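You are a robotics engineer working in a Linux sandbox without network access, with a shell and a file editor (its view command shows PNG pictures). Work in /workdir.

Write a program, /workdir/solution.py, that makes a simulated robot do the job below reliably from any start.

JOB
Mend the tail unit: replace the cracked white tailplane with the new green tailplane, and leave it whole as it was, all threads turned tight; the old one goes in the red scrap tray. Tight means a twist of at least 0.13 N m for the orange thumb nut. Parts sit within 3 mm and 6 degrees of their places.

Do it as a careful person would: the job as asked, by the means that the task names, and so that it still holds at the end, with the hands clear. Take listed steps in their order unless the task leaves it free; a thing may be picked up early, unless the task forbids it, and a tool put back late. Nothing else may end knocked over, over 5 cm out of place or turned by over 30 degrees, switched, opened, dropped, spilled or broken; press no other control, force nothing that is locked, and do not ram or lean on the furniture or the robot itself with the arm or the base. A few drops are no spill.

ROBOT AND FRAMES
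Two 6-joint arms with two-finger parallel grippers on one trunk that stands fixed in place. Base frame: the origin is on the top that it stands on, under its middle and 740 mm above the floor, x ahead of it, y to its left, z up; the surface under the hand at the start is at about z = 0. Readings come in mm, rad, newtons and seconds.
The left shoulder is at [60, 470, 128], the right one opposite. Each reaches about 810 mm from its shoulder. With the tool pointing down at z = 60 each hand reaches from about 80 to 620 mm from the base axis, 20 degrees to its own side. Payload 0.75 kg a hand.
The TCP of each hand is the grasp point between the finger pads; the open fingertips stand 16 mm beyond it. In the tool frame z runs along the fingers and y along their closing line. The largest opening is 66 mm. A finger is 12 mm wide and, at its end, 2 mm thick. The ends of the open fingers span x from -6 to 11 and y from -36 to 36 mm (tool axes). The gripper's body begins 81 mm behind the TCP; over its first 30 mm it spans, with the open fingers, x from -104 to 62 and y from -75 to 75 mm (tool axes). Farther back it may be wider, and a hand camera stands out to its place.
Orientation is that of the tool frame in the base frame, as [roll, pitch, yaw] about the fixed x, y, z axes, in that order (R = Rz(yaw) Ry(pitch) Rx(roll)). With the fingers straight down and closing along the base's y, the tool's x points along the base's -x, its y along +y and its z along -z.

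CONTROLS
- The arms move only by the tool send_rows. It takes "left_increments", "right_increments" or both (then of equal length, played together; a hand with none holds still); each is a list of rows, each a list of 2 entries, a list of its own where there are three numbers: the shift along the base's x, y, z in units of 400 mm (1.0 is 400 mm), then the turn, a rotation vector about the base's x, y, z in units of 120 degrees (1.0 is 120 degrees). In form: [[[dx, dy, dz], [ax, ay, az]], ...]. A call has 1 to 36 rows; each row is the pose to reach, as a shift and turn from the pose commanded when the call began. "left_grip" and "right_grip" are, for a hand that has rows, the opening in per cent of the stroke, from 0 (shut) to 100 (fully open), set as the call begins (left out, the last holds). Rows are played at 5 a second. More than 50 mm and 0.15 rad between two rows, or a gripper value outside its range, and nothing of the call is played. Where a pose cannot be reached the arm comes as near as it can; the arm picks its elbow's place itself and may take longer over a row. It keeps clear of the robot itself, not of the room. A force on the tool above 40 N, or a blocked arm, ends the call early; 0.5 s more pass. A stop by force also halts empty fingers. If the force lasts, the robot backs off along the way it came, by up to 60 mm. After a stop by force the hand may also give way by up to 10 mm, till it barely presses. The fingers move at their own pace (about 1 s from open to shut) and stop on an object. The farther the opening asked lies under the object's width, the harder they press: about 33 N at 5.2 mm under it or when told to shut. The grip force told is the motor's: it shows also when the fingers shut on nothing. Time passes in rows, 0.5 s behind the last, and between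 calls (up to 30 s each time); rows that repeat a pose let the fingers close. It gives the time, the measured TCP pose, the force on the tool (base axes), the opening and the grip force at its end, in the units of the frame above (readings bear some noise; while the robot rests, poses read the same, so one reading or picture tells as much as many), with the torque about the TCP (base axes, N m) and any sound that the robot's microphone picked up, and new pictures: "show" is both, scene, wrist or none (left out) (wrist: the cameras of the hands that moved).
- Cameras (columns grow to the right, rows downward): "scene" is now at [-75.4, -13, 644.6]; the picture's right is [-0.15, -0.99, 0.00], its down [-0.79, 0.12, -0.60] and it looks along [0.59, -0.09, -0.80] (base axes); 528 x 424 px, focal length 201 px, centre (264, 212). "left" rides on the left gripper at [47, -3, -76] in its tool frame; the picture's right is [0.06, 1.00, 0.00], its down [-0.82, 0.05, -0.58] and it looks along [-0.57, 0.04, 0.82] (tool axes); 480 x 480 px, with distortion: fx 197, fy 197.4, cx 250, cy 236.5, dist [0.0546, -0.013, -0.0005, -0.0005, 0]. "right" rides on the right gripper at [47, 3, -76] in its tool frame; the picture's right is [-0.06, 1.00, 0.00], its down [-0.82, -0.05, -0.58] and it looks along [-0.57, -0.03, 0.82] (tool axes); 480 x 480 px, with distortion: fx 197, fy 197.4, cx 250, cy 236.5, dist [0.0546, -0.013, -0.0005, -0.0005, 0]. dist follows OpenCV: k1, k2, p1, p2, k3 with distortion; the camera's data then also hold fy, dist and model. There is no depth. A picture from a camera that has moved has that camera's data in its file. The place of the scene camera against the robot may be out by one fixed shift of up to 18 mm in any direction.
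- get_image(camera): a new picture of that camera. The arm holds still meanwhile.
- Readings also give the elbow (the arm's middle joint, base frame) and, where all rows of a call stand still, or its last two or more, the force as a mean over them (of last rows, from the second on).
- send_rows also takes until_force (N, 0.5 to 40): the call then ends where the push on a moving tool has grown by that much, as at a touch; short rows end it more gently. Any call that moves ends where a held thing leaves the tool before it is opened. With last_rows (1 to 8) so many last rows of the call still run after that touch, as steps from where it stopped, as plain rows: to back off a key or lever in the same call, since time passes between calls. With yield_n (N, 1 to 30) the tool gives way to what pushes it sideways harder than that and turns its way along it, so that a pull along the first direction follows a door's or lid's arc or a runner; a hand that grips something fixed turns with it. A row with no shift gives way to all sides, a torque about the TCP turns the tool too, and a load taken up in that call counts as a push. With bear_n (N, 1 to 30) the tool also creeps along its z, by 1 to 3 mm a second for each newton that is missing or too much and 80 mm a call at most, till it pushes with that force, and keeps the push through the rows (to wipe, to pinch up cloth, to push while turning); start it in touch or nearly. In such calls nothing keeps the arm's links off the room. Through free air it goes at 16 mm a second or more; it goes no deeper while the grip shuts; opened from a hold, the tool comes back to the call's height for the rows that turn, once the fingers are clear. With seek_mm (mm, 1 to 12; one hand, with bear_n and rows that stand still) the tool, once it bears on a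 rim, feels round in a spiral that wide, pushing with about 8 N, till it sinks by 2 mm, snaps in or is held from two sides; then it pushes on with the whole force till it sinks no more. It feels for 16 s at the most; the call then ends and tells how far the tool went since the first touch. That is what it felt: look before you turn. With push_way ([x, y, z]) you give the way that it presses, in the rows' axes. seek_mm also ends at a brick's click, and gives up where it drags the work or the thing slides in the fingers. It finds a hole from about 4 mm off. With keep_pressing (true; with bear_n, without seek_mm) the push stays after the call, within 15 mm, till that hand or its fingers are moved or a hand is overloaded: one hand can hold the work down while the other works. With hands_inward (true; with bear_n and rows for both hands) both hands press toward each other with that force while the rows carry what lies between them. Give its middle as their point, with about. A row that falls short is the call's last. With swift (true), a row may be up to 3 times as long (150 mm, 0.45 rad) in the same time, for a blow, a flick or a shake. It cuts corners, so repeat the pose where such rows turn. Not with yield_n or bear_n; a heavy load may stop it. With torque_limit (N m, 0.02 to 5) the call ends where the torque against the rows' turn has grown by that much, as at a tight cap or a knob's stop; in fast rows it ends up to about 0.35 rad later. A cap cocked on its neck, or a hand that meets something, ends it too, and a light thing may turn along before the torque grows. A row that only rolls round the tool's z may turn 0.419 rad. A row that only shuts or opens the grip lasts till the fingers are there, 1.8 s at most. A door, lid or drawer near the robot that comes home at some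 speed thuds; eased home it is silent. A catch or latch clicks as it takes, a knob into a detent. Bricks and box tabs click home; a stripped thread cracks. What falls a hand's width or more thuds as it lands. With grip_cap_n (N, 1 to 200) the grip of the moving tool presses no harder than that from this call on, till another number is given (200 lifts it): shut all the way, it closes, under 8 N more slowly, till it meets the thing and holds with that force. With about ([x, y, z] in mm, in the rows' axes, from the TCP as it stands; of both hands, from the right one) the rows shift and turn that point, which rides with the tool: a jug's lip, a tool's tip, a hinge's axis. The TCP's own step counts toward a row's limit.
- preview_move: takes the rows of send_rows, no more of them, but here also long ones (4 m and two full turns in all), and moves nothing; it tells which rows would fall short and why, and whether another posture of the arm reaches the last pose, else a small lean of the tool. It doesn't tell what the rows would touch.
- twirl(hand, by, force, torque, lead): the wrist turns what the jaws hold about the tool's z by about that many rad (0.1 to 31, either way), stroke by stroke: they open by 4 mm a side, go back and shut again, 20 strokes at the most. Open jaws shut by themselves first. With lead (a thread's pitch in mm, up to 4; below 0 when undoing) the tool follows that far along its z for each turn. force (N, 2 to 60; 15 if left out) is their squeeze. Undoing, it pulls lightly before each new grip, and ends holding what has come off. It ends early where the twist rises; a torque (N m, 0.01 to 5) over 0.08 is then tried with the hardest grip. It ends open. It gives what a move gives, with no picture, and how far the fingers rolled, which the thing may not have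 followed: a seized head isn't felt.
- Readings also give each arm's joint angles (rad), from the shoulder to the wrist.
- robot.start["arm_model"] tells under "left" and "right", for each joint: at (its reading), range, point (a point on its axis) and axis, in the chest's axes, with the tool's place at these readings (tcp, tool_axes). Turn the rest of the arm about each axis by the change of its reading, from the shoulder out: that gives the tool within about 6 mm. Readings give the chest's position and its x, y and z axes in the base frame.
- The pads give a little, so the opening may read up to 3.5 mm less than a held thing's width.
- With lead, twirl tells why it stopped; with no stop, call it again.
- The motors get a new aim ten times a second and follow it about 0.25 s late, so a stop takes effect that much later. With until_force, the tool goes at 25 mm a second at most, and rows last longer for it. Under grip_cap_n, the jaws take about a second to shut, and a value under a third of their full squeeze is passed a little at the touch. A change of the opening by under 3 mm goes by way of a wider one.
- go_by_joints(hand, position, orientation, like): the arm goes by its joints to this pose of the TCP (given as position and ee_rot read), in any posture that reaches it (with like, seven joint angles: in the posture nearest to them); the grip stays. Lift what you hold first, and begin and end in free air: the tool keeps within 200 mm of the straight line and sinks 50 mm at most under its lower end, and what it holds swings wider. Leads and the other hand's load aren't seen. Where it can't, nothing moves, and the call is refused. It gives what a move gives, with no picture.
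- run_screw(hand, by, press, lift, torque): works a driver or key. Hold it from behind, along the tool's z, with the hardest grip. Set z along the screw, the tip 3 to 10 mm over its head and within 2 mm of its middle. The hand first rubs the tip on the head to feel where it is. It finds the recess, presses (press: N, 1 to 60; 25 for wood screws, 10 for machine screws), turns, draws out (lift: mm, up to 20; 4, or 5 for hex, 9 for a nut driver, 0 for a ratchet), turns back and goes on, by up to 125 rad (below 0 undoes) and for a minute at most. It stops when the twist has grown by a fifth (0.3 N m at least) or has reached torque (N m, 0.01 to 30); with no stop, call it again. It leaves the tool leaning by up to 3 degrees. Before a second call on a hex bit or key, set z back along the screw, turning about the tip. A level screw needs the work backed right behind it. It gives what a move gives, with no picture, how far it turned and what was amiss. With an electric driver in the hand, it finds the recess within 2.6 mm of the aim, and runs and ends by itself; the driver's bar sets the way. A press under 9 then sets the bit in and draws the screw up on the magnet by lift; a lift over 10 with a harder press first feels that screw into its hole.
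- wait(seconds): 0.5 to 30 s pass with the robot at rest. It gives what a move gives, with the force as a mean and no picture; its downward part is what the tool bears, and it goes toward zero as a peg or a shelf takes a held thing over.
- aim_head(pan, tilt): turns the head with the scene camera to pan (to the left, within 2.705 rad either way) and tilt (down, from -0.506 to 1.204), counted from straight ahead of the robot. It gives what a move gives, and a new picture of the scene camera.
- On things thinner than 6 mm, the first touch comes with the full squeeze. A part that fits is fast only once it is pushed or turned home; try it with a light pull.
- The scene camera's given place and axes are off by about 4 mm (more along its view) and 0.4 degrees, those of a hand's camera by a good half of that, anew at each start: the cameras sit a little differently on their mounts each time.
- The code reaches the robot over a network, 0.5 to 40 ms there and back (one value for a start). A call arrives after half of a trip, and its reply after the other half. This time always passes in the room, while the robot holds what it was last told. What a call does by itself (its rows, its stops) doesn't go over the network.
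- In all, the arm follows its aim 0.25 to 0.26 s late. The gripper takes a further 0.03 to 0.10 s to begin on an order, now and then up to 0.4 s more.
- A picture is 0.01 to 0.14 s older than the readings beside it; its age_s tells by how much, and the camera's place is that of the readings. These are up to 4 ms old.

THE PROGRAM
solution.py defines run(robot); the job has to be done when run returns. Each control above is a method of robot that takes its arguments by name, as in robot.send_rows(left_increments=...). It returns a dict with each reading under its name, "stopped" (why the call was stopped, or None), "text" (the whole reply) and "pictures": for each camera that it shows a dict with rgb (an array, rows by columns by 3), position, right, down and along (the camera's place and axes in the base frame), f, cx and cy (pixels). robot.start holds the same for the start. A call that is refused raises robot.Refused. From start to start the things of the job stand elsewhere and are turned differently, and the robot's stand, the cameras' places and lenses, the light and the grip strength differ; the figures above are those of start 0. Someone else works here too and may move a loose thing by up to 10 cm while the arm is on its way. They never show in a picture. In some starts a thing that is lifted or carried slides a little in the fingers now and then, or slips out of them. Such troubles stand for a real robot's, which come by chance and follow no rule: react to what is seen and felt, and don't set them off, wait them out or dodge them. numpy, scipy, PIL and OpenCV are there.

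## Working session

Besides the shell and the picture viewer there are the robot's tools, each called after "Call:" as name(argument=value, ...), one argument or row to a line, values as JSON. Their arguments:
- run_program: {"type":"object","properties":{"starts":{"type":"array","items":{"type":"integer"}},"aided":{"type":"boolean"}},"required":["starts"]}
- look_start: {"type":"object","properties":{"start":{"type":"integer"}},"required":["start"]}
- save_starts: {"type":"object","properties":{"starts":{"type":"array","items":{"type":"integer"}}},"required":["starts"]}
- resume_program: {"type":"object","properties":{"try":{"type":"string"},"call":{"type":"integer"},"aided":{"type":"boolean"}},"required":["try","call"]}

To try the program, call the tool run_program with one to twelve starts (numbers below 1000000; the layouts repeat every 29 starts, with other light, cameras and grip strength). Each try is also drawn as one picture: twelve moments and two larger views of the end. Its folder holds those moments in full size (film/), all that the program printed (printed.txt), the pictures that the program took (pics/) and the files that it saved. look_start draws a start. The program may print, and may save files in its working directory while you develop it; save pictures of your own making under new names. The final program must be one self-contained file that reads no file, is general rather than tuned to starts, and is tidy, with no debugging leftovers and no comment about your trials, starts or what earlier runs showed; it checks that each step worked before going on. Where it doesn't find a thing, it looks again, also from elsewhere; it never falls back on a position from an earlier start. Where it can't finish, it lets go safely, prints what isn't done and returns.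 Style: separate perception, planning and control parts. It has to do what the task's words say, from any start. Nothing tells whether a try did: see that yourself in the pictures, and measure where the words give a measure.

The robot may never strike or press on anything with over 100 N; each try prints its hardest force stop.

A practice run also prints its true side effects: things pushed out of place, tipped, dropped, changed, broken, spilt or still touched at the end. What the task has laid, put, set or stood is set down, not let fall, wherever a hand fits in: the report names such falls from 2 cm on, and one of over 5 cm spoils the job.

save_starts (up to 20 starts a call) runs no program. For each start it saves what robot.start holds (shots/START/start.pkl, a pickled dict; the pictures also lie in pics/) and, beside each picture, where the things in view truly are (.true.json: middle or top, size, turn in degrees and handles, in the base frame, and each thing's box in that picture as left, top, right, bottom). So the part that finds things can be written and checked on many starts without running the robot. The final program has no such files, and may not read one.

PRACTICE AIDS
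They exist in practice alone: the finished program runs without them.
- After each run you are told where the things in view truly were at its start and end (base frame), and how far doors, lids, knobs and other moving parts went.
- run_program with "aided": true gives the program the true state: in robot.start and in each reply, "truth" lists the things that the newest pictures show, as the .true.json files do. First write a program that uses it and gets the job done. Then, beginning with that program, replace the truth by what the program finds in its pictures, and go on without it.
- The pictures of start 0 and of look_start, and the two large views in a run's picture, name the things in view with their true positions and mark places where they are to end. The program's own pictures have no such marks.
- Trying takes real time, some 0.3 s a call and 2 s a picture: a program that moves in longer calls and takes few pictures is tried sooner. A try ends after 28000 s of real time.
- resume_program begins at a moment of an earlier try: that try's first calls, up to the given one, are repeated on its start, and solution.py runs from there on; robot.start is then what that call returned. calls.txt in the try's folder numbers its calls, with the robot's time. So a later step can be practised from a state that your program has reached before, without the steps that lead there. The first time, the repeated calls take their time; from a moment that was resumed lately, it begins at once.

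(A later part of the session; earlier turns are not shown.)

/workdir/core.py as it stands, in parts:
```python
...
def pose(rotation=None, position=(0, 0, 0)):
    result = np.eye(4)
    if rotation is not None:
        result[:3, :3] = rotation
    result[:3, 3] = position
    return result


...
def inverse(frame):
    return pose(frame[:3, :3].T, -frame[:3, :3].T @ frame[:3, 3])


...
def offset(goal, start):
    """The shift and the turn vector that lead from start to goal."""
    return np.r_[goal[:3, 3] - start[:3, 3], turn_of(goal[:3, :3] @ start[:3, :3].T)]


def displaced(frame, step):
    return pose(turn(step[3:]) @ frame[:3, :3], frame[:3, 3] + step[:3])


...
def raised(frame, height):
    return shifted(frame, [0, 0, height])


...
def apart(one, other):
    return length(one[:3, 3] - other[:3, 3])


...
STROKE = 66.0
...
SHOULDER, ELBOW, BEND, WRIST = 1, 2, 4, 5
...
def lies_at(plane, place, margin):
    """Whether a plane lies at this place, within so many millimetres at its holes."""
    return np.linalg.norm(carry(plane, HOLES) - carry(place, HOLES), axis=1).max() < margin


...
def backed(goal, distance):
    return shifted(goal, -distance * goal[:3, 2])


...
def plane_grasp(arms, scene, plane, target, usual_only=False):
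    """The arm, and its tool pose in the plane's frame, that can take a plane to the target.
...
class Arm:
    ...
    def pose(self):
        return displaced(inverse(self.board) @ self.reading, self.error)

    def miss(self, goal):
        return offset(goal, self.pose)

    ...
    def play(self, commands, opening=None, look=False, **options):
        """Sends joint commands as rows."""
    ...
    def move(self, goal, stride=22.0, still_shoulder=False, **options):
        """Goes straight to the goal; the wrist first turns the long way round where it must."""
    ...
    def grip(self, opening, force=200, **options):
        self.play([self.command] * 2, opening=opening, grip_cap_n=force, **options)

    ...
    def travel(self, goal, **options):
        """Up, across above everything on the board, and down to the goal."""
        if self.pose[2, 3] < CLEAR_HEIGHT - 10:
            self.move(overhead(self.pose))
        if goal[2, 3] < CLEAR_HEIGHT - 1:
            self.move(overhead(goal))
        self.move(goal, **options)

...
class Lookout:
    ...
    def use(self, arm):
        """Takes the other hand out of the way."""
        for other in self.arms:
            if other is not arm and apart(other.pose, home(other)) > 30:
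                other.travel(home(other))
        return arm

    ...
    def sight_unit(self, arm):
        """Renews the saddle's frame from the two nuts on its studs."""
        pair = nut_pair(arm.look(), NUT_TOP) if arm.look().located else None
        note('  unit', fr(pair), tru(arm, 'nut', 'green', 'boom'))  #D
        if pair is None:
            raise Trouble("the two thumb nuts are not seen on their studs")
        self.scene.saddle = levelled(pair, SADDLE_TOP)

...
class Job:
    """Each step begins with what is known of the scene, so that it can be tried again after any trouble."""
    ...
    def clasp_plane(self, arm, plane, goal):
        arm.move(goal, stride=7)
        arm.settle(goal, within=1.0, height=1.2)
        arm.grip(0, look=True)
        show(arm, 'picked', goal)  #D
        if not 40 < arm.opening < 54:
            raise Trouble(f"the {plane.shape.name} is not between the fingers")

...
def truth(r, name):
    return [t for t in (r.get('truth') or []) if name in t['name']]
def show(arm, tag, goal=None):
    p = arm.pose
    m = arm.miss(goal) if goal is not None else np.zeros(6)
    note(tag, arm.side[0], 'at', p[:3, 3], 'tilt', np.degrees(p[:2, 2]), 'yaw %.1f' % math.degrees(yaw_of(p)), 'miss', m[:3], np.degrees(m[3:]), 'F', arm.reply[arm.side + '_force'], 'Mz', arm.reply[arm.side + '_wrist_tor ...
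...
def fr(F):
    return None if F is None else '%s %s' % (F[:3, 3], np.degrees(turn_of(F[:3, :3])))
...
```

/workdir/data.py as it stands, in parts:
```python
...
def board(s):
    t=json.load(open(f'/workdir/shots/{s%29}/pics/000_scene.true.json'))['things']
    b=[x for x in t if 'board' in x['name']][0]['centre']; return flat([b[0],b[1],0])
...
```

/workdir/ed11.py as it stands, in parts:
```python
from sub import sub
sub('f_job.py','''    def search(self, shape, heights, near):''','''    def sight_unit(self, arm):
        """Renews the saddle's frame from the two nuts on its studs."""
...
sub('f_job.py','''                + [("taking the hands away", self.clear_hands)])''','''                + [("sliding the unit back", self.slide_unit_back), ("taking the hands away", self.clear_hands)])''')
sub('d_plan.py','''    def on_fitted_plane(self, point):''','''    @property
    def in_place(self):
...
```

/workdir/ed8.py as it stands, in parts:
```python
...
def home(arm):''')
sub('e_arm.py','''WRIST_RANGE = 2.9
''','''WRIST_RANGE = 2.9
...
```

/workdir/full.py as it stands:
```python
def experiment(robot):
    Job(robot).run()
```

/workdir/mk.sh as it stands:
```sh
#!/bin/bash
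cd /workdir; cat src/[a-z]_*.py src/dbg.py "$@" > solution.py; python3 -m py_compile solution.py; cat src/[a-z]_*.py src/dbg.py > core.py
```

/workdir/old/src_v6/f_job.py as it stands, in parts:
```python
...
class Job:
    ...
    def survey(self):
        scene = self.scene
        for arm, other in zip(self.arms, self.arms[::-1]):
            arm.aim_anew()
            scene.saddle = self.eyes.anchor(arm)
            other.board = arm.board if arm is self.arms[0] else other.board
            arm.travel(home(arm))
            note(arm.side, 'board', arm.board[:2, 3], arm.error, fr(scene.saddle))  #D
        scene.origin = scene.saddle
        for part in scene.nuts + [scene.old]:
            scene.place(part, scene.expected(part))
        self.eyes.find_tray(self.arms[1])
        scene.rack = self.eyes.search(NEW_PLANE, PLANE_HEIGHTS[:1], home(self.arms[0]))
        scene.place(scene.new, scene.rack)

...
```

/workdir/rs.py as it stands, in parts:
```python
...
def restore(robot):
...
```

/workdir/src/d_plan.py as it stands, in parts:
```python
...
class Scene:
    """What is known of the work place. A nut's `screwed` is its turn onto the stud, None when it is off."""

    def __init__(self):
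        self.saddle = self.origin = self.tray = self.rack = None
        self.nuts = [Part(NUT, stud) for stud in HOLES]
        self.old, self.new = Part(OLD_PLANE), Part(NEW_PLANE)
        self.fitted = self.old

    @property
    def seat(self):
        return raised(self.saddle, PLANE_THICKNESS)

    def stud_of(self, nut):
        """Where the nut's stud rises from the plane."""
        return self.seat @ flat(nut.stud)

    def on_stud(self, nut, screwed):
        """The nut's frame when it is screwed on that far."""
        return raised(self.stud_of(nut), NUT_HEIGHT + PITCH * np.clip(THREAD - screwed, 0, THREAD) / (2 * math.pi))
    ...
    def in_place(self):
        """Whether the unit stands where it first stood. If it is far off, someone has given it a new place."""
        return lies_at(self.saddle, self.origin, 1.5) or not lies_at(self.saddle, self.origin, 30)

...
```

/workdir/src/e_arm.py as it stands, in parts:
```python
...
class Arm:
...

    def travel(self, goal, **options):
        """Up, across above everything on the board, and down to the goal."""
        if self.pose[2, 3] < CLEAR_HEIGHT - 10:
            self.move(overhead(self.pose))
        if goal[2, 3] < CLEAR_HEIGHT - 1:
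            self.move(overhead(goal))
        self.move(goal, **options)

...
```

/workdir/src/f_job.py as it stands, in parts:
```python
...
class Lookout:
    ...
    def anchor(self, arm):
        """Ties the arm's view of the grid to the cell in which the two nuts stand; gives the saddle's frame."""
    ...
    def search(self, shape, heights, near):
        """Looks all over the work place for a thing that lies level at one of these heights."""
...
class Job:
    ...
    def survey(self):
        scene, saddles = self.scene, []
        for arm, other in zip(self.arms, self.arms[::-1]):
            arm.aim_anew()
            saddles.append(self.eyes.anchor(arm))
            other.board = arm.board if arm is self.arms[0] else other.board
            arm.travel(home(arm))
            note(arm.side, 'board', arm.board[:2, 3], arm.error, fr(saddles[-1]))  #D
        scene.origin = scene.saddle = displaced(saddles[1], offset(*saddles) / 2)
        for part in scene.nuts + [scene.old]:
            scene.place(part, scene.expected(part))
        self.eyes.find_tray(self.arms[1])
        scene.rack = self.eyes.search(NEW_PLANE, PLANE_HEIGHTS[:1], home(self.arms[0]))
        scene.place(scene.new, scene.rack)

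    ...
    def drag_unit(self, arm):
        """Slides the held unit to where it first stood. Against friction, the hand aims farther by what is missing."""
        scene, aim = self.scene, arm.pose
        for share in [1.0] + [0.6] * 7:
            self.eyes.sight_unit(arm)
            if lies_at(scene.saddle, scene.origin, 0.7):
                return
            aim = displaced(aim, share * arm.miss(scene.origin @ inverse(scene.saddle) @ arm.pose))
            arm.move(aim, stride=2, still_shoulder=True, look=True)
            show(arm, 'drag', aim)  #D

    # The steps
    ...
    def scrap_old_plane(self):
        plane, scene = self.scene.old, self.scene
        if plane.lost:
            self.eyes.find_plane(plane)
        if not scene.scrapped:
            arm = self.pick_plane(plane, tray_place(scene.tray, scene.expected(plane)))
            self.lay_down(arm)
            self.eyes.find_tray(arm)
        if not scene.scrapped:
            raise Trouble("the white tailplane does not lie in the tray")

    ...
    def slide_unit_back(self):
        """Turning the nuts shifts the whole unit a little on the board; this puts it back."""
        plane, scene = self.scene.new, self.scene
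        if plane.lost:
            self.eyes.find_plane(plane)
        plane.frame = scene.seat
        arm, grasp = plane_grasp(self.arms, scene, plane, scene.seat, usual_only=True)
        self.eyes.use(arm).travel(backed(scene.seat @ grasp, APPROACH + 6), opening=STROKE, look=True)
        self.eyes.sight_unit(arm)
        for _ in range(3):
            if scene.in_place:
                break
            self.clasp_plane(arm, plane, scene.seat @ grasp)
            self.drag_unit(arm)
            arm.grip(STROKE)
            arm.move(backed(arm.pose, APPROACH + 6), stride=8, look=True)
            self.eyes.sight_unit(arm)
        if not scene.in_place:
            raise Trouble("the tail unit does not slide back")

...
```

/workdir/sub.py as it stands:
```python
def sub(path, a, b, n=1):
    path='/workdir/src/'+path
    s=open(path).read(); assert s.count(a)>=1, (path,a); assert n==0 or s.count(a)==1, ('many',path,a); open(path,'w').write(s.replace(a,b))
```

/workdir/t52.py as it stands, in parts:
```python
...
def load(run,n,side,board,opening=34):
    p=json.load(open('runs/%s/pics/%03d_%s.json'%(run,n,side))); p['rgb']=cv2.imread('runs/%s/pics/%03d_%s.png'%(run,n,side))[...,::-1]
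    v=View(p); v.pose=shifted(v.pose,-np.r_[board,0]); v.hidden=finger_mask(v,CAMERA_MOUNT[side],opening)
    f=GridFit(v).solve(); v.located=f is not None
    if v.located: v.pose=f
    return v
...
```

```bash
cd /workdir && awk -F'[][]' '$2>=138 && $2<=252' runs/040_start49/notes.txt | grep -v "load nut" | sed 's/  */ /g; s/\[ /[/g' | awk '/step/{printf "%s:%s ", $3,$4; s=1; next} {if(s)print ""; s=0; print}' | sed 's/tilt.*miss/miss/; s/\[-*0\. -*0\. /[/' | cut -c1-500 | tail -26; python3 - <<'E'
import pickle,numpy as np
L=pickle.load(open('/workdir/runs/040_start49/log.pkl','rb'))
for i in range(218,252):
    n,kw,r=L[i]; print(i+1,r['left_position'],r['left_force'],r['left_wrist_torque'][2],r['left_joint angles'][6])
E
```

```text
[147] spot [-34.85 220.22 23. ] [0.] [np.float32(0.006)] ([-35.0, 220.0, 16.0], -78.0, 0)
[147] nut grasp left [-34.96 220.34 26.5 ] yaw -0 lean [-1.]
[149] spot [-35.04 220.13 23. ] [0.] [np.float32(0.005)] ([-35.0, 220.0, 16.0], -78.0, 0)
[151] picked l at [-35. 219.76 25.72] miss [-0.26 0.48 0.78] [0.13 0. 0.01] F [0.6, 0.6, 5.7] Mz 0.01 w 19.4 None t 329.2
[155] see boom l [-17.6 -21.81 86. ] [0.] d [0.1 -0.6 0. ] share 0.95 ([-11.0, 4.0, 78.0], -90.0, 0)
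[162] hover l at [-16.71 -21.76 119.29] miss [-0.71 -0.09 -2.17] [-0.31 -0.23 0.04] F [-1.3, 2.0, -0.1] Mz 0.02 w 19.4 None t 345.4
[163] probe 4.7 l at [-16.64 -22.28 112.66] miss [-0.77 0.43 4.46] [-0.09 -0.1 0.15] F [1.4, -2.3, 2.4] Mz -0.01 w 19.4 None t 347.7
[165] see nut l [-17.6 -21.74 104.8 ] [0.] d [-0. 0.1 -0. ] share 1.00 ([-17.0, -21.0, 98.0], -78.0, 0)
[172] clasp l at [-17.41 -23.04 111.04] miss [-1.06 1.05 -2.74] [0.19 0.13 0.06] F [0.4, 0.6, -0.5] Mz 0.04 w 19.6 None t 358.7
[174] see nut l [-15.58 -22.02 104.06] [0.] d [2. -0.3 -0. ] share 1.00 ([-15.0, -22.0, 97.0], -52.0, 0)
[181] clasp l at [-15.19 -22.86 109.52] miss [-1.26 0.58 -1.96] [-0.21 0.05 -0.12] F [-1.6, 4.1, -0.4] Mz 0.03 w 18.5 None t 375.0
[183] see nut l [-15.44 -22.17 103.32] [0.] d [0.1 -0.2 -0. ] share 1.00 ([-15.0, -22.0, 96.0], -23.0, 0)
[190] clasp l at [-15.06 -22.42 107.48] miss [-1.24 -0.01 -0.66] [-0.31 -0.23 -0.06] F [2.7, -3.4, 5.6] Mz 0.01 w 19.8 None t 391.9
[192] see nut l [-14.61 -22.42 102.58] [0.] d [0.8 -0.3 -0. ] share 1.00 ([-14.0, -22.0, 96.0], 6.0, 0)
[199] clasp l at [-14.25 -23.32 109.14] miss [-1.22 0.64 -2.64] [-0.28 -0.13 -0.06] F [-1.4, 3.0, -0.8] Mz 0.02 w 19.2 None t 408.1
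[201] see nut l [-13.4 -22.8 101.84] [0.] d [1.2 -0.4 -0. ] share 1.00 ([-13.0, -23.0, 95.0], 33.0, 0)
[208] clasp l at [-13. -23.44 108.65] miss [-1.26 0.38 -2.15] [-0.25 -0.05 -0. ] F [0.5, 0.3, 0.3] Mz -0.04 w 18.7 None t 424.0
[210] see nut l [-12.06 -23.27 101.11] [0.] d [1.3 -0.5 -0. ] share 1.00 ([-12.0, -23.0, 94.0], 65.0, 0)
[217] clasp l at [-11.6 -23.94 109.13] miss [-1.31 0.41 -2.63] [-0.26 0.03 -0.12] F [-1.9, 3.0, -0.6] Mz 0.02 w 19.8 None t 440.1
[219] see nut l [-11.64 -23.61 100.38] [0.] d [0.4 -0.3 -0. ] share 1.00 ([-11.0, -24.0, 93.0], 100.0, 0)
[226] clasp l at [-10.98 -24.75 109.88] miss [-1.52 0.88 -3.38] [-0.04 -0.01 -0. ] F [-1.4, 3.1, 0.6] Mz 0.0 w 19.4 None t 456.5
-2.80:0.01 -2.60:0.03 -2.40:0.04 -2.20:0.02 -2.00:0.05 -1.80:0.01 -1.60:0.03 -1.40:0.05 -1.20:0.02 -1.00:0.05 -0.80:0.04 -0.60:0.03 -0.40:0.04 -0.20:0.06 0.00:0.03 0.20:0.04 0.40:0.05 0.60:0.09 0.80:0.13 0.85:0.11 0.90:0.17 0.95:0.25 1.00:0.21 1.05:0.25 
[252] height [-10.97 -25.18 98.97] [0.02]
[252] see nut l [-10.77 -24.83 100. ] [0.] d [0.9 -1.2 -0. ] share 1.00 ([-10.0, -25.0, 93.0], -135.0, 0)
[252] see green l [-4.58 1.06 86. ] [-13.7] d [6.2 -0.1 -0. ] share 0.80 alt 0.61 0.80 ([-4.0, 1.0, 82.0], -104.0, 0)
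[252] STEP DONE tightening the right nut [-4.63 0.43 79. ] [-13.66] 497.5
219 [327.4, 24.3, 106.0] [-2.2, 5.3, -1.0] 0.0 2.894
220 [328.8, 22.3, 113.0] [-2.0, 4.6, -1.6] 0.01 2.894
221 [328.7, 22.3, 113.0] [1.7, -2.4, 1.1] 0.01 2.894
222 [328.6, 22.4, 112.9] [0.6, -2.0, 1.1] 0.01 2.894
223 [328.6, 22.4, 112.9] [-0.7, 3.7, -0.9] 0.02 2.894
224 [328.6, 22.3, 113.0] [-1.6, 2.3, -1.2] -0.01 2.894
225 [328.6, 22.2, 113.1] [-0.9, 2.4, -1.5] 0.0 2.894
226 [328.9, 22.5, 113.1] [-1.4, 3.1, 0.6] 0.0 2.896
227 [328.6, 22.3, 112.9] [0.7, -0.6, 10.7] 0.01 2.702
228 [328.2, 22.2, 112.7] [1.1, -3.2, 12.6] 0.03 2.506
229 [327.9, 22.1, 112.6] [-2.6, 1.2, 9.4] 0.04 2.3
230 [327.7, 21.8, 112.6] [-0.1, -1.3, 14.7] 0.02 2.107
231 [327.3, 21.9, 112.6] [0.4, -1.4, 13.8] 0.05 1.909
232 [326.8, 22.3, 112.4] [-2.8, 3.0, 6.8] 0.01 1.707
233 [326.8, 22.5, 112.3] [-0.8, -1.1, 12.3] 0.03 1.501
234 [326.9, 22.7, 112.2] [-2.6, 3.0, 10.4] 0.05 1.307
235 [326.3, 23.1, 112.3] [-6.1, 7.3, 4.6] 0.02 1.103
236 [326.6, 23.3, 112.2] [-0.6, 1.7, 14.0] 0.05 0.904
237 [326.7, 23.6, 112.1] [-2.1, 2.2, 12.8] 0.04 0.707
238 [327.5, 24.0, 112.1] [-4.2, 6.4, 7.8] 0.03 0.499
239 [327.7, 24.3, 112.1] [-2.0, 4.9, 9.1] 0.04 0.304
240 [327.9, 24.5, 112.0] [-4.6, 7.2, 7.0] 0.06 0.101
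241 [328.2, 24.7, 111.9] [-0.9, 3.6, 10.4] 0.03 -0.099
242 [328.5, 24.9, 111.9] [-4.1, 7.7, 4.6] 0.04 -0.3
243 [328.7, 24.8, 111.9] [-3.4, 6.2, 6.1] 0.05 -0.497
244 [329.1, 24.8, 111.8] [1.2, -0.1, 11.7] 0.09 -0.696
245 [329.5, 24.9, 111.6] [1.4, 0.5, 8.5] 0.13 -0.894
246 [329.6, 24.9, 111.6] [-2.3, 6.2, 3.2] 0.11 -0.942
247 [329.7, 24.8, 111.6] [0.0, 1.2, 9.0] 0.17 -0.988
248 [329.8, 24.7, 111.6] [0.1, 2.2, 9.8] 0.25 -1.035
249 [329.9, 24.7, 111.6] [-0.6, 3.4, 4.6] 0.21 -1.087
250 [330.0, 24.6, 111.5] [-2.2, 7.2, 3.8] 0.25 -1.134
251 [329.9, 25.2, 111.3] [-2.2, 2.6, -0.6] 0.0 -1.136
252 [331.1, 24.0, 150.1] [-2.1, 5.0, -1.4] 0.04 -1.141
```

```bash
cd /workdir && cat > t57.py <<'E'
from data import *
import sys
for d in sys.argv[1:]:
    L=pickle.load(open('runs/'+d+'/log.pkl','rb')); B=board(int(d.split('start')[1])); last=None; out=[]
    for i,e in enumerate(L):
        t=truth(e[2],'boom')
        if t:
            now=(*(np.array(t[0]['centre'])-B[:3,3]+[14,0,0])[:2].astype(int).tolist(),int(t[0]['yaw']+90))
            if now!=last: out.append('%d:%d,%d,%d'%(i+1,*now))
            last=now
    print(d,' '.join(out))
E
python3 t57.py 040_start49 040_start119 040_start120 040_start129 030_start49 030_start51 036_start62
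```

```text
040_start49 1:0,0,0 19:1,0,0 24:2,0,-2 25:2,0,-1 31:2,1,-1 32:3,1,-1 44:3,2,-1 47:3,1,-1 62:3,2,0 72:3,1,-1 79:3,2,-1 83:3,3,0 84:3,4,0 86:3,3,0 91:3,4,0 164:3,5,0 173:7,4,-4 182:7,3,-4 191:9,3,-6 200:11,2,-9 209:14,1,-12 218:15,0,-13 237:16,0,-13 239:16,-1,-13 271:17,-2,-14 272:16,-2,-14 294:17,-2,-14 300:16,-2,-14 301:17,-2,-14 319:17,-3,-14 339:17,-3,-15 343:17,-4,-15 354:17,-3,-15 355:11,1,-6 356:8,3,-2 357:6,3,0 358:5,3,0 360:4,2,0 361:-8,-7,0 363:-9,-6,1 367:-3,-3,0 369:-2,-2,0 370:2,-1,0 386:1,-1,0 387:2,-1,0
040_start119 1:0,0,0 17:1,0,0 34:0,-1,0 44:0,-2,0 45:1,-1,1 70:2,-1,1 74:2,-3,0 173:3,-2,0 181:3,-2,1 201:3,-1,1 252:4,-1,1 256:4,0,1 280:4,0,2 289:4,1,2 301:4,1,1 314:3,1,0 315:1,2,-1 333:0,1,0
040_start120 1:0,0,0 15:1,1,0 16:1,2,1 21:1,1,1 25:1,2,1 56:1,3,1 67:1,3,2 71:1,4,2 187:1,3,2 252:2,3,2 257:1,3,2 258:2,3,2 270:2,2,2 274:2,2,1 292:2,1,0 293:3,0,0 294:2,0,0 300:2,1,0 305:2,0,0 310:2,-1,0
040_start129 1:0,0,0 17:1,1,0 22:1,2,1 25:1,1,1 28:2,3,1 69:2,4,2 73:1,5,2 145:1,4,2 168:2,4,2 193:2,3,2 251:2,3,1 257:2,2,1 262:2,3,1 263:2,2,1 301:3,1,0 302:3,0,0 306:2,0,0 310:2,1,0 312:2,1,1 313:2,1,0 315:2,0,0 317:2,-1,0 321:3,-3,-1 326:3,-2,-1 327:2,-2,-1 328:2,-1,0 329:2,0,0 331:2,0,1 348:2,0,0 350:2,-1,0 351:1,-1,0
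030_start49 1:0,0,0 26:1,1,1 44:2,3,1 60:1,5,3 61:1,4,2 65:1,5,2 89:1,5,3 93:1,6,3 97:1,7,3 197:3,7,1 213:3,7,0 280:3,7,1 290:3,7,0 302:3,7,1 323:3,7,0
030_start51 1:0,0,0 25:1,1,1 30:1,2,1 43:2,3,1 53:2,3,2 85:2,4,2 102:1,5,2 120:2,5,2 148:1,5,2 171:2,5,3 187:2,4,2 188:2,5,2 189:3,5,2 190:2,5,2 191:3,4,1 196:4,4,1 205:4,4,0 214:5,4,-1 224:5,3,-1 272:6,3,-1 290:6,2,-1 294:6,3,-1 296:6,2,-1 303:6,3,-1 333:6,2,-1
036_start62 1:0,0,0 16:1,1,0 24:0,1,0 25:1,1,0 33:1,2,1 68:2,2,1 72:1,3,2 73:1,3,1 76:1,4,1 160:2,4,1 179:2,3,1 198:3,3,0 204:3,3,-1 210:6,2,-4 241:6,1,-4
```

```bash
cd /workdir && python3 res.py 040_start129 -4 && cat > cont6.py <<'E'
def experiment(robot):
    job = restore(robot); sc = job.scene; base = sc.origin
    def make(lift, still, wig):
        def drag_unit(self, arm):
            scene, aim = self.scene, raised(arm.pose, lift)
            for k, share in enumerate([1.0] + [0.6] * 4):
                self.eyes.sight_unit(arm)
                TR.append(offset(scene.saddle, scene.origin)[[0, 1, 5]] * [1, 1, 57.3])
                if lies_at(scene.saddle, scene.origin, 0.7): return
                aim = displaced(aim, share * arm.miss(scene.origin @ inverse(scene.saddle) @ arm.pose))
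                arm.move(aim, stride=2, still_shoulder=still, look=not wig)
                if wig:
                    c = arm.command; e = np.eye(6)[WRIST]
                    arm.play([c + a * wig * e for a in (1, 1, -1, -1, 0.6, 0.6, -0.3, -0.3, 0, 0)], look=True)
                show(arm, 'drag', aim)
        return drag_unit
    for name, v in VARIANTS:
        Job.drag_unit = make(*v)
        for d in TARGETS:
            sc.origin = displaced(base, np.array([d[0], d[1], 0, 0, 0, math.radians(d[2])])); TR = []
            arm, grasp = plane_grasp(job.arms, sc, sc.new, sc.seat, usual_only=True)
            if arm.pose[2, 3] > 130 or apart(arm.pose, sc.seat @ grasp) > 45: job.eyes.use(arm).travel(backed(sc.seat @ grasp, 30), opening=STROKE, look=True)
            job.eyes.sight_unit(arm)
            job.clasp_plane(arm, sc.new, sc.seat @ grasp); job.drag_unit(arm); F = arm.reply[arm.side + '_force']
            arm.grip(STROKE); arm.move(backed(arm.pose, 30), stride=8, look=True); job.eyes.sight_unit(arm)
            TR.append(offset(sc.saddle, sc.origin)[[0, 1, 5]] * [1, 1, 57.3])
            print(name, ' > '.join('%.1f,%.1f,%.1f' % tuple(t) for t in TR), F)
E
cat > cfg2.py <<'E'
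VARIANTS=[('lift2',(2,False,0)),('lift5',(5,False,0)),('wig',(0,True,0.05)),('lift2wig',(2,False,0.05))]
TARGETS=[(-3,-2,-1),(2,3,2),(-2,-1,0)]
E
./mk.sh rs.py cfg2.py cont6.py
```

```text
snapshots (call, steps done) [(9, 1), (45, 2), (88, 3), (102, 4), (102, 5), (102, 6), (126, 7), (208, 8), (288, 9), (333, 9), (354, 10), (356, 11)] -> use 288 of 356
```

Call:
resume_program(
  try="040_start129",
  call=288,
  aided=true,
)

```text
start 129: the program ran to its end; ended at 910 s after 151 calls; force stops 0; side effects: none; picture: runs/041_start129/film.png
truly, at the start (base frame, mm): new green tailplane middle [345.0, 300.0, 33.0], turned -90.0 degrees; orange thumb nut middle [270.0, 76.0, 93.0], turned -90.0 degrees; orange thumb nut middle [270.0, 24.0, 93.0], turned -90.0 degrees; cracked white tailplane middle [270.0, 50.0, 82.0], turned -90.0 degrees; tail scrap top [365.0, -185.0, 13.0], turned -90.0 degrees; tail boom middle [276.0, 50.0, 78.0], turned -90.0 degrees; red scrap tray middle [365.0, -185.0, 24.0], turned -90.0 degrees; tail leaflet middle [553.0, 39.0, 133.0], turned -87.0 degrees; tail repair board middle [290.0, 50.0, 15.0], turned -90.0 degrees
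truly, at the end (base frame, mm): new green tailplane middle [268.0, 49.0, 82.0], turned -90.0 degrees; orange thumb nut middle [267.0, 74.0, 93.0], turned -79.0 degrees; orange thumb nut middle [267.0, 22.0, 93.0], turned -68.0 degrees; cracked white tailplane middle [364.0, -184.0, 17.0], turned -90.0 degrees; tail scrap top [365.0, -186.0, 13.0], turned -90.0 degrees; tail boom middle [273.0, 48.0, 78.0], turned -90.0 degrees; tail repair board middle [290.0, 49.0, 15.0], turned -90.0 degrees; red scrap tray middle [365.0, -186.0, 24.0], turned -90.0 degrees; tail leaflet middle [553.0, 39.0, 133.0], turned -87.0 degrees
lift2 4.7,5.1,2.3 > 5.2,4.5,1.7 > 5.4,4.3,1.3 > 5.2,1.0,0.0 > 4.6,-0.2,-0.1 > -6.4,-3.5,-2.0 [2.0, -1.0, -8.0]
lift2 -11.5,-8.3,-5.1 > -5.8,-4.1,-0.7 > -5.1,-2.9,-0.4 > 3.0,2.6,-0.4 > 2.8,3.0,-0.2 > 2.9,2.7,-0.2 [-0.5, 3.3, -5.5]
lift2 7.0,6.9,1.6 > 7.0,6.9,1.6 > 7.6,4.5,0.4 > 7.4,1.5,-0.4 > -5.5,-2.0,-0.3 > -5.4,-2.3,-0.3 [-0.3, 6.7, 0.0]
lift5 -4.4,-1.1,0.7 > -3.4,2.6,-0.2 > -2.2,2.7,-1.0 > -0.3,1.0,-0.2 > -0.0,0.6,-0.3 > -0.0,0.5,-0.4 [-8.3, 12.9, -0.1]
lift5 -5.1,-4.2,-3.5 > -3.5,-0.1,-1.0 > -2.1,1.9,-0.2 > -1.1,2.4,-0.3 > -0.7,2.1,-0.4 > -0.6,1.5,-0.5 [-7.4, 13.0, -0.4]
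lift5 3.4,5.6,1.5 > 3.5,5.6,1.4 > 4.0,4.0,0.4 > 4.0,1.2,-0.4 > -1.3,-3.0,-0.2 > -1.1,0.3,-0.2 [5.4, -1.2, -5.6]
wig -0.1,1.7,0.7 > -0.3,-0.5,-0.6 > 0.8,0.1,0.5 > -0.9,0.6,-0.9 > 0.4,0.5,-0.1 > 0.5,0.3,-0.0 [-3.8, 3.7, -5.0]
wig -4.6,-4.5,-3.0 > -4.3,-3.8,-2.6 > -2.7,-2.8,-0.8 > -1.0,-1.8,0.9 > -0.5,-0.8,0.8 > -1.7,0.3,-0.2 [-0.2, -7.5, 5.5]
wig 2.2,4.4,1.7 > 0.9,-0.2,0.1 > -0.7,1.9,0.0 > -0.5,0.7,0.0 > 0.6,-0.1,0.2 > -0.3,1.2,-0.2 [-2.9, 2.1, -6.5]
lift2wig 0.8,2.3,0.6 > 0.7,2.3,0.7 > -0.1,0.9,0.0 > -1.5,-1.9,-0.7 > -0.9,-0.0,0.2 > -0.7,-0.1,-0.1 [-4.8, 4.4, -0.3]
lift2wig -5.7,-4.9,-3.2 > -2.0,-1.8,0.0 > 1.1,1.6,0.2 > -0.5,1.9,-0.9 > -0.0,1.3,-0.5 > 0.2,-0.2,-0.1 [-4.3, 7.3, -3.1]
lift2wig 4.0,4.3,1.8 > 3.7,2.4,0.2 > 0.7,0.2,0.6 > -1.8,-1.0,-0.8 > -1.7,0.5,-0.2 > -1.2,0.2,-0.2 [-5.2, 6.9, 0.8]
```

```bash
cd /workdir && python3 - <<'E'
s=open('cont6.py').read()
s=s.replace('def make(lift, still, wig):','def make(lift, still, wig, lead, shape):').replace("[1.0] + [0.6] * 4","[1.0] + [lead] * 3")
s=s.replace("(1, 1, -1, -1, 0.6, 0.6, -0.3, -0.3, 0, 0)","shape")
s=s.replace("aim = displaced(aim, share * arm.miss(scene.origin @ inverse(scene.saddle) @ arm.pose))","goal = scene.origin @ inverse(scene.saddle) @ arm.pose\n                aim = displaced(aim, share * arm.miss(goal)) if share > 0 else displaced(raised(goal, lift * (k == 0)), -share * arm.miss(goal))")
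open('cont6.py','w').write(s)
E
cat > cfg2.py <<'E'
SHORT=(1, 1, -1, -1, 0.6, 0.6, -0.3, -0.3, 0, 0)
LONG=tuple(np.repeat([1,-1,1,-1,0.8,-0.6,0.4,-0.2,0],2))
VARIANTS=[('long.3',(1,False,0.05,0.3,LONG)),('longP',(1,False,0.05,-0.5,LONG)),('long.3still',(0,True,0.05,0.3,LONG)),('short.3',(1.5,False,0.06,0.3,SHORT))]
TARGETS=[(-3,-2,-1),(2,3,2),(-2,-1,0),(0,-3,1)]
E
./mk.sh rs.py cfg2.py cont6.py
```

```text
(no output)
```

Call:
resume_program(
  try="040_start129",
  call=288,
  aided=true,
)

```text
start 129: the program ran to its end; ended at 1087 s after 223 calls; force stops 0; side effects: none; picture: runs/042_start129/film.png
truly, at the start (base frame, mm): new green tailplane middle [345.0, 300.0, 33.0], turned -90.0 degrees; orange thumb nut middle [270.0, 76.0, 93.0], turned -90.0 degrees; orange thumb nut middle [270.0, 24.0, 93.0], turned -90.0 degrees; cracked white tailplane middle [270.0, 50.0, 82.0], turned -90.0 degrees; tail scrap top [365.0, -185.0, 13.0], turned -90.0 degrees; tail boom middle [276.0, 50.0, 78.0], turned -90.0 degrees; red scrap tray middle [365.0, -185.0, 24.0], turned -90.0 degrees; tail leaflet middle [553.0, 39.0, 133.0], turned -87.0 degrees; tail repair board middle [290.0, 50.0, 15.0], turned -90.0 degrees
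truly, at the end (base frame, mm): new green tailplane middle [270.0, 46.0, 82.0], turned -90.0 degrees; orange thumb nut middle [269.0, 71.0, 93.0], turned -78.0 degrees; orange thumb nut middle [270.0, 19.0, 93.0], turned -67.0 degrees; cracked white tailplane middle [364.0, -184.0, 17.0], turned -90.0 degrees; tail scrap top [365.0, -186.0, 13.0], turned -90.0 degrees; tail boom middle [276.0, 46.0, 78.0], turned -90.0 degrees; tail repair board middle [290.0, 49.0, 15.0], turned -90.0 degrees; red scrap tray middle [365.0, -186.0, 24.0], turned -90.0 degrees; tail leaflet middle [553.0, 39.0, 133.0], turned -87.0 degrees
long.3 4.8,4.9,2.1 > 4.2,2.6,0.7 > 0.7,1.0,0.5 > 0.7,0.8,0.3 > -2.5,-0.9,-0.5 [1.6, -2.7, -5.1]
long.3 -7.6,-5.6,-3.5 > -2.8,-2.3,-0.1 > -0.6,-1.6,0.8 > -0.3,-1.0,0.8 > 0.6,-1.1,-0.3 [-2.2, 1.8, 7.2]
long.3 4.5,3.0,1.5 > 4.2,2.4,1.2 > 2.8,2.2,1.0 > 1.7,1.6,0.3 > -0.8,0.8,-0.5 [3.0, -1.6, -3.9]
long.3 -2.9,3.0,-1.6 > -2.8,2.2,-0.8 > 1.4,0.8,-0.0 > -0.1,-0.4,0.2 > -0.1,-0.0,0.3 [-0.8, 0.1, -11.0]
longP 2.8,-0.7,2.4 > 1.9,0.6,1.7 > 1.1,-0.8,-0.3 > 1.1,-0.3,-0.0 > 1.2,-0.2,0.3 [3.7, -6.7, -1.6]
longP -4.0,-4.6,-2.6 > -1.7,-0.5,0.3 > -0.7,-0.5,-1.3 > -0.0,0.3,0.6 > 0.1,0.1,0.7 [2.9, -6.0, -2.0]
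longP 4.1,4.3,2.7 > 4.1,2.3,0.7 > 2.3,0.7,-0.2 > 1.7,1.1,0.1 > 1.3,0.1,-0.4 [-0.5, 2.4, -3.8]
longP -0.8,2.3,-1.4 > -1.0,1.4,-0.6 > -0.8,0.8,-0.6 > -0.5,0.4,-0.7 > -0.1,-0.5,-0.9 [-2.3, 6.1, -0.6]
long.3still 2.9,-1.3,1.0 > 1.8,-0.9,0.1 > 1.5,-0.3,0.2 > 0.7,0.3,-0.2 > 0.6,0.3,-0.3 [3.9, -3.7, 1.7]
long.3still -4.5,-4.4,-3.2 > -1.9,-2.8,-0.3 > -1.6,-1.7,0.1 > -2.2,-1.2,-0.8 > 0.7,0.9,0.9 [-1.3, -2.2, 0.0]
long.3still 4.6,5.0,2.8 > 1.8,-1.0,-0.0 > -0.9,0.8,-0.2 > -1.5,-0.2,-0.2 > -1.4,-0.1,-0.1 [-0.6, -0.3, -0.2]
long.3still -3.5,2.1,-1.2 > -2.5,0.2,-1.4 > -0.6,-0.1,0.1 > -0.3,0.0,0.3 [-3.6, 3.2, -8.2]
short.3 2.6,-0.7,2.3 > 2.1,-0.3,1.8 > 1.3,-1.3,0.9 > 0.5,-2.0,0.4 > -2.4,-1.4,0.2 [-0.6, -1.9, -7.4]
short.3 -7.3,-6.3,-2.9 > -2.4,-1.8,0.6 > 0.8,1.6,0.5 > 0.3,0.6,-0.0 > 0.4,0.4,0.1 [-2.9, 4.4, 0.4]
short.3 4.3,4.7,2.1 > 2.9,2.0,0.1 > 1.0,1.8,-0.1 > 1.0,1.3,-0.2 > -0.7,-0.2,-0.4 [1.0, -0.8, -9.0]
short.3 -2.8,2.2,-1.4 > -2.6,1.7,-1.3 > -0.3,0.4,-0.5 > -1.3,0.1,-0.5 > -0.4,-0.5,-0.5 [-5.0, 5.4, -4.7]
```

```bash
cd /workdir && cat > ed12.py <<'E'
from sub import sub
sub('f_job.py','''        """Slides the held unit to where it first stood. Against friction, the hand aims farther by what is missing."""
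        scene, aim = self.scene, arm.pose
        for share in [1.0] + [0.6] * 7:
            self.eyes.sight_unit(arm)
            if lies_at(scene.saddle, scene.origin, 0.7):
                return
            aim = displaced(aim, share * arm.miss(scene.origin @ inverse(scene.saddle) @ arm.pose))
            arm.move(aim, stride=2, still_shoulder=True, look=True)
            show(arm, 'drag', aim)  #D
''','''        """Slides the held unit to where it first stood. The hand trails under load, so it aims a little beyond."""
        scene = self.scene
        for _ in range(5):
            self.eyes.sight_unit(arm)
            if lies_at(scene.saddle, scene.origin, 0.8):
                return
            goal = scene.origin @ inverse(scene.saddle) @ arm.pose
            lead = 1.5 * arm.miss(goal) / max(apart(goal, arm.pose), 2.0)
            arm.move(raised(displaced(goal, lead), 0.5), stride=2)
            arm.wiggle(look=True)
            show(arm, 'drag', goal)  #D
''')
sub('e_arm.py','''    def travel(self, goal, **options):''','''    def wiggle(self, **options):
        """Rocks the wrist less and less, so that a held thing stops sticking to what it stands on."""
        swings = np.repeat([1, -1, 1, -1, 0.8, -0.6, 0.4, -0.2, 0], 2)
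        self.play([self.command + 0.05 * swing * np.eye(6)[WRIST] for swing in swings], **options)

    def travel(self, goal, **options):''')
sub('f_job.py','''        scene, saddles = self.scene, []
''','''        scene = self.scene
''')
sub('f_job.py','''            saddles.append(self.eyes.anchor(arm))
''','''            scene.saddle = self.eyes.anchor(arm)
''')
sub('f_job.py','''arm.board[:2, 3], arm.error, fr(saddles[-1]))  #D
        scene.origin = scene.saddle = displaced(saddles[1], offset(*saddles) / 2)
''','''arm.board[:2, 3], arm.error, fr(scene.saddle))  #D
        scene.origin = scene.saddle
''')
sub('f_job.py','''            if scene.in_place:
                break
''','''            if scene.in_place(1.3):
                break
''')
sub('f_job.py','''        if not scene.in_place:
''','''        if not scene.in_place(2.2):
''')
sub('d_plan.py','''    @property
    def in_place(self):
''','''    def in_place(self, margin):
''')
sub('d_plan.py','lies_at(self.saddle, self.origin, 1.5) or not lies_at(self.saddle, self.origin, 30)','lies_at(self.saddle, self.origin, margin) or not lies_at(self.saddle, self.origin, 45)')
E
python3 ed12.py && ./mk.sh full.py && grep -n "def slide_unit_back" -A22 src/f_job.py && cat > dr.py <<'E'
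import sys,glob,re,numpy as np,pickle
for d in sorted(sum([glob.glob('runs/'+a+'*') for a in sys.argv[1:]],[])):
    o=pickle.load(open(d+'/snaps.pkl','rb'))[0][1]['origin']; out=[]; rels=[]; on=False
    for l in open(d+'/notes.txt'):
        m=re.search(r'unit \[(.*?)\] \[(.*?)\]',l)
        if m:
            on=True; p=np.array(m.group(1).split(),float); y=float(m.group(2).split()[2])
            t=re.findall(r"\('(\w+)', \[.*?\], (\S+?),",l); b=[float(v) for k,v in t if k=='boom']
            if b: rels.append([int((float(v)-b[0])%360) for k,v in t if k!='boom'])
            out.append('%.1f,%.1f,%.0f'%(p[0]-o[0,3],p[1]-o[1,3],y))
        elif on and ' picked ' in l: out.append('G'+l.split()[2])
        elif on and 'TROUBLE' in l: out.append('TROUBLE')
    print(d[5:],' '.join(out),rels[:1],rels[-1:])
E
```

```text
492:    def slide_unit_back(self):
493-        """Turning the nuts shifts the whole unit a little on the board; this puts it back."""
494-        plane, scene = self.scene.new, self.scene
495-        if plane.lost:
496-            self.eyes.find_plane(plane)
497-        plane.frame = scene.seat
498-        arm, grasp = plane_grasp(self.arms, scene, plane, scene.seat, usual_only=True)
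499-        self.eyes.use(arm).travel(backed(scene.seat @ grasp, APPROACH + 6), opening=STROKE, look=True)
500-        self.eyes.sight_unit(arm)
501-        for _ in range(3):
502-            if scene.in_place(1.3):
503-                break
504-            self.clasp_plane(arm, plane, scene.seat @ grasp)
505-            self.drag_unit(arm)
506-            arm.grip(STROKE)
507-            arm.move(backed(arm.pose, APPROACH + 6), stride=8, look=True)
508-            self.eyes.sight_unit(arm)
509-        if not scene.in_place(2.2):
510-            raise Trouble("the tail unit does not slide back")
511-
512-    def clear_hands(self):
513-        self.eyes.use(None)
514-
```

Call:
run_program(
  starts=[49,51,62,123,126,52],
  aided=true,
)

```text
start 49: the program ran to its end; ended at 689 s after 338 calls; force stops 0; side effects: none; picture: runs/043_start49/film.png
truly, at the start (base frame, mm): new green tailplane middle [395.0, 300.0, 33.0], turned -90.0 degrees; orange thumb nut middle [320.0, 76.0, 93.0], turned -90.0 degrees; orange thumb nut middle [320.0, 24.0, 93.0], turned -90.0 degrees; cracked white tailplane middle [320.0, 50.0, 82.0], turned -90.0 degrees; tail scrap top [415.0, -185.0, 13.0], turned -90.0 degrees; tail boom middle [326.0, 50.0, 78.0], turned -90.0 degrees; red scrap tray middle [415.0, -185.0, 24.0], turned -90.0 degrees; tail repair board middle [340.0, 50.0, 15.0], turned -90.0 degrees; tail leaflet middle [605.0, 22.0, 133.0], turned -87.0 degrees
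truly, at the end (base frame, mm): new green tailplane middle [321.0, 49.0, 82.0], turned -89.0 degrees; orange thumb nut middle [321.0, 74.0, 93.0], turned -84.0 degrees; orange thumb nut middle [320.0, 22.0, 93.0], turned -58.0 degrees; cracked white tailplane middle [415.0, -185.0, 17.0], turned -89.0 degrees; tail scrap top [415.0, -186.0, 13.0], turned -90.0 degrees; red scrap tray middle [415.0, -186.0, 24.0], turned -90.0 degrees; tail boom middle [327.0, 48.0, 78.0], turned -90.0 degrees; tail repair board middle [340.0, 49.0, 15.0], turned -90.0 degrees; tail leaflet middle [605.0, 22.0, 133.0], turned -87.0 degrees
The tail unit is mended.

start 51: the program ran to its end; ended at 706 s after 372 calls; force stops 0; side effects: none; picture: runs/043_start51/film.png
truly, at the start (base frame, mm): new green tailplane middle [395.0, 300.0, 33.0], turned -90.0 degrees; orange thumb nut middle [320.0, 76.0, 93.0], turned -90.0 degrees; orange thumb nut middle [320.0, 24.0, 93.0], turned -90.0 degrees; cracked white tailplane middle [320.0, 50.0, 82.0], turned -90.0 degrees; tail scrap top [415.0, -185.0, 13.0], turned -90.0 degrees; red scrap tray middle [415.0, -185.0, 24.0], turned -90.0 degrees; tail boom middle [326.0, 50.0, 78.0], turned -90.0 degrees; tail repair board middle [340.0, 50.0, 15.0], turned -90.0 degrees; tail leaflet middle [610.0, -14.0, 133.0], turned -92.0 degrees
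truly, at the end (base frame, mm): new green tailplane middle [320.0, 49.0, 82.0], turned -89.0 degrees; orange thumb nut middle [321.0, 74.0, 93.0], turned -92.0 degrees; orange thumb nut middle [320.0, 22.0, 93.0], turned -59.0 degrees; cracked white tailplane middle [416.0, -186.0, 17.0], turned -90.0 degrees; tail scrap top [415.0, -186.0, 13.0], turned -90.0 degrees; red scrap tray middle [415.0, -186.0, 24.0], turned -90.0 degrees; tail boom middle [327.0, 48.0, 78.0], turned -91.0 degrees; tail repair board middle [340.0, 49.0, 15.0], turned -90.0 degrees; tail leaflet middle [610.0, -14.0, 133.0], turned -92.0 degrees
The tail unit is mended.

start 62: the program ran to its end; ended at 635 s after 306 calls; force stops 0; side effects: none; picture: runs/043_start62/film.png
truly, at the start (base frame, mm): new green tailplane middle [395.0, 300.0, 33.0], turned -90.0 degrees; orange thumb nut middle [320.0, 76.0, 93.0], turned -90.0 degrees; orange thumb nut middle [320.0, 24.0, 93.0], turned -90.0 degrees; cracked white tailplane middle [320.0, 50.0, 82.0], turned -90.0 degrees; tail scrap top [415.0, -185.0, 13.0], turned -90.0 degrees; tail boom middle [326.0, 50.0, 78.0], turned -90.0 degrees; red scrap tray middle [415.0, -185.0, 24.0], turned -90.0 degrees; tail repair board middle [340.0, 50.0, 15.0], turned -90.0 degrees; tail leaflet middle [599.0, 86.0, 133.0], turned -90.0 degrees
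truly, at the end (base frame, mm): new green tailplane middle [320.0, 50.0, 82.0], turned -89.0 degrees; orange thumb nut middle [321.0, 75.0, 93.0], turned -77.0 degrees; orange thumb nut middle [320.0, 23.0, 93.0], turned -61.0 degrees; cracked white tailplane middle [414.0, -186.0, 17.0], turned -90.0 degrees; tail scrap top [415.0, -186.0, 13.0], turned -90.0 degrees; red scrap tray middle [415.0, -186.0, 24.0], turned -90.0 degrees; tail boom middle [327.0, 49.0, 78.0], turned -91.0 degrees; tail repair board middle [340.0, 49.0, 15.0], turned -90.0 degrees; tail leaflet middle [599.0, 86.0, 133.0], turned -90.0 degrees
The tail unit is mended.

start 123: the program ran to its end; ended at 758 s after 396 calls; force stops 0; side effects: none; picture: runs/043_start123/film.png
truly, at the start (base frame, mm): new green tailplane middle [395.0, 200.0, 33.0], turned -90.0 degrees; orange thumb nut middle [320.0, -24.0, 93.0], turned -90.0 degrees; orange thumb nut middle [320.0, -76.0, 93.0], turned -90.0 degrees; cracked white tailplane middle [320.0, -50.0, 82.0], turned -90.0 degrees; tail scrap top [415.0, -285.0, 13.0], turned -90.0 degrees; red scrap tray middle [415.0, -285.0, 24.0], turned -90.0 degrees; tail boom middle [326.0, -50.0, 78.0], turned -90.0 degrees; tail repair board middle [340.0, -50.0, 15.0], turned -90.0 degrees; tail leaflet middle [615.0, -3.0, 133.0], turned -89.0 degrees
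truly, at the end (base frame, mm): new green tailplane middle [320.0, -49.0, 82.0], turned -92.0 degrees; orange thumb nut middle [321.0, -24.0, 93.0], turned 167.0 degrees; orange thumb nut middle [320.0, -76.0, 93.0], turned 178.0 degrees; cracked white tailplane middle [415.0, -284.0, 17.0], turned -90.0 degrees; tail scrap top [416.0, -284.0, 13.0], turned -90.0 degrees; red scrap tray middle [416.0, -284.0, 24.0], turned -90.0 degrees; tail boom middle [327.0, -50.0, 78.0], turned -91.0 degrees; tail repair board middle [341.0, -49.0, 15.0], turned -90.0 degrees; tail leaflet middle [615.0, -3.0, 133.0], turned -89.0 degrees
The tail unit is mended.

start 126: the program ran to its end; ended at 707 s after 346 calls; force stops 0; side effects: none; picture: runs/043_start126/film.png
truly, at the start (base frame, mm): new green tailplane middle [395.0, 200.0, 33.0], turned -90.0 degrees; orange thumb nut middle [320.0, -24.0, 93.0], turned -90.0 degrees; orange thumb nut middle [320.0, -76.0, 93.0], turned -90.0 degrees; cracked white tailplane middle [320.0, -50.0, 82.0], turned -90.0 degrees; tail scrap top [415.0, -285.0, 13.0], turned -90.0 degrees; red scrap tray middle [415.0, -285.0, 24.0], turned -90.0 degrees; tail boom middle [326.0, -50.0, 78.0], turned -90.0 degrees; tail repair board middle [340.0, -50.0, 15.0], turned -90.0 degrees; tail leaflet middle [612.0, -63.0, 133.0], turned -90.0 degrees
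truly, at the end (base frame, mm): new green tailplane middle [320.0, -49.0, 82.0], turned -89.0 degrees; orange thumb nut middle [319.0, -24.0, 93.0], turned 153.0 degrees; orange thumb nut middle [320.0, -76.0, 93.0], turned 162.0 degrees; cracked white tailplane middle [414.0, -284.0, 17.0], turned -89.0 degrees; tail scrap top [415.0, -285.0, 13.0], turned -90.0 degrees; red scrap tray middle [415.0, -285.0, 24.0], turned -90.0 degrees; tail boom middle [326.0, -50.0, 78.0], turned -89.0 degrees; tail repair board middle [340.0, -50.0, 15.0], turned -90.0 degrees; tail leaflet middle [612.0, -63.0, 133.0], turned -90.0 degrees
The tail unit is mended.

start 52: the program ran to its end; ended at 647 s after 328 calls; force stops 0; side effects: none; picture: runs/043_start52/film.png
truly, at the start (base frame, mm): new green tailplane middle [395.0, 200.0, 33.0], turned -90.0 degrees; orange thumb nut middle [320.0, -24.0, 93.0], turned -90.0 degrees; orange thumb nut middle [320.0, -76.0, 93.0], turned -90.0 degrees; cracked white tailplane middle [320.0, -50.0, 82.0], turned -90.0 degrees; tail scrap top [415.0, -285.0, 13.0], turned -90.0 degrees; tail boom middle [326.0, -50.0, 78.0], turned -90.0 degrees; tail repair board middle [340.0, -50.0, 15.0], turned -90.0 degrees; red scrap tray middle [415.0, -285.0, 24.0], turned -90.0 degrees; tail leaflet middle [601.0, -101.0, 133.0], turned -89.0 degrees
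truly, at the end (base frame, mm): new green tailplane middle [320.0, -49.0, 82.0], turned -90.0 degrees; orange thumb nut middle [320.0, -23.0, 93.0], turned 158.0 degrees; orange thumb nut middle [321.0, -75.0, 93.0], turned 175.0 degrees; cracked white tailplane middle [419.0, -285.0, 17.0], turned -91.0 degrees; tail scrap top [415.0, -284.0, 13.0], turned -90.0 degrees; red scrap tray middle [415.0, -284.0, 24.0], turned -90.0 degrees; tail boom middle [327.0, -49.0, 78.0], turned -90.0 degrees; tail repair board middle [340.0, -49.0, 15.0], turned -90.0 degrees; tail leaflet middle [601.0, -101.0, 133.0], turned -89.0 degrees
The tail unit is mended.
```

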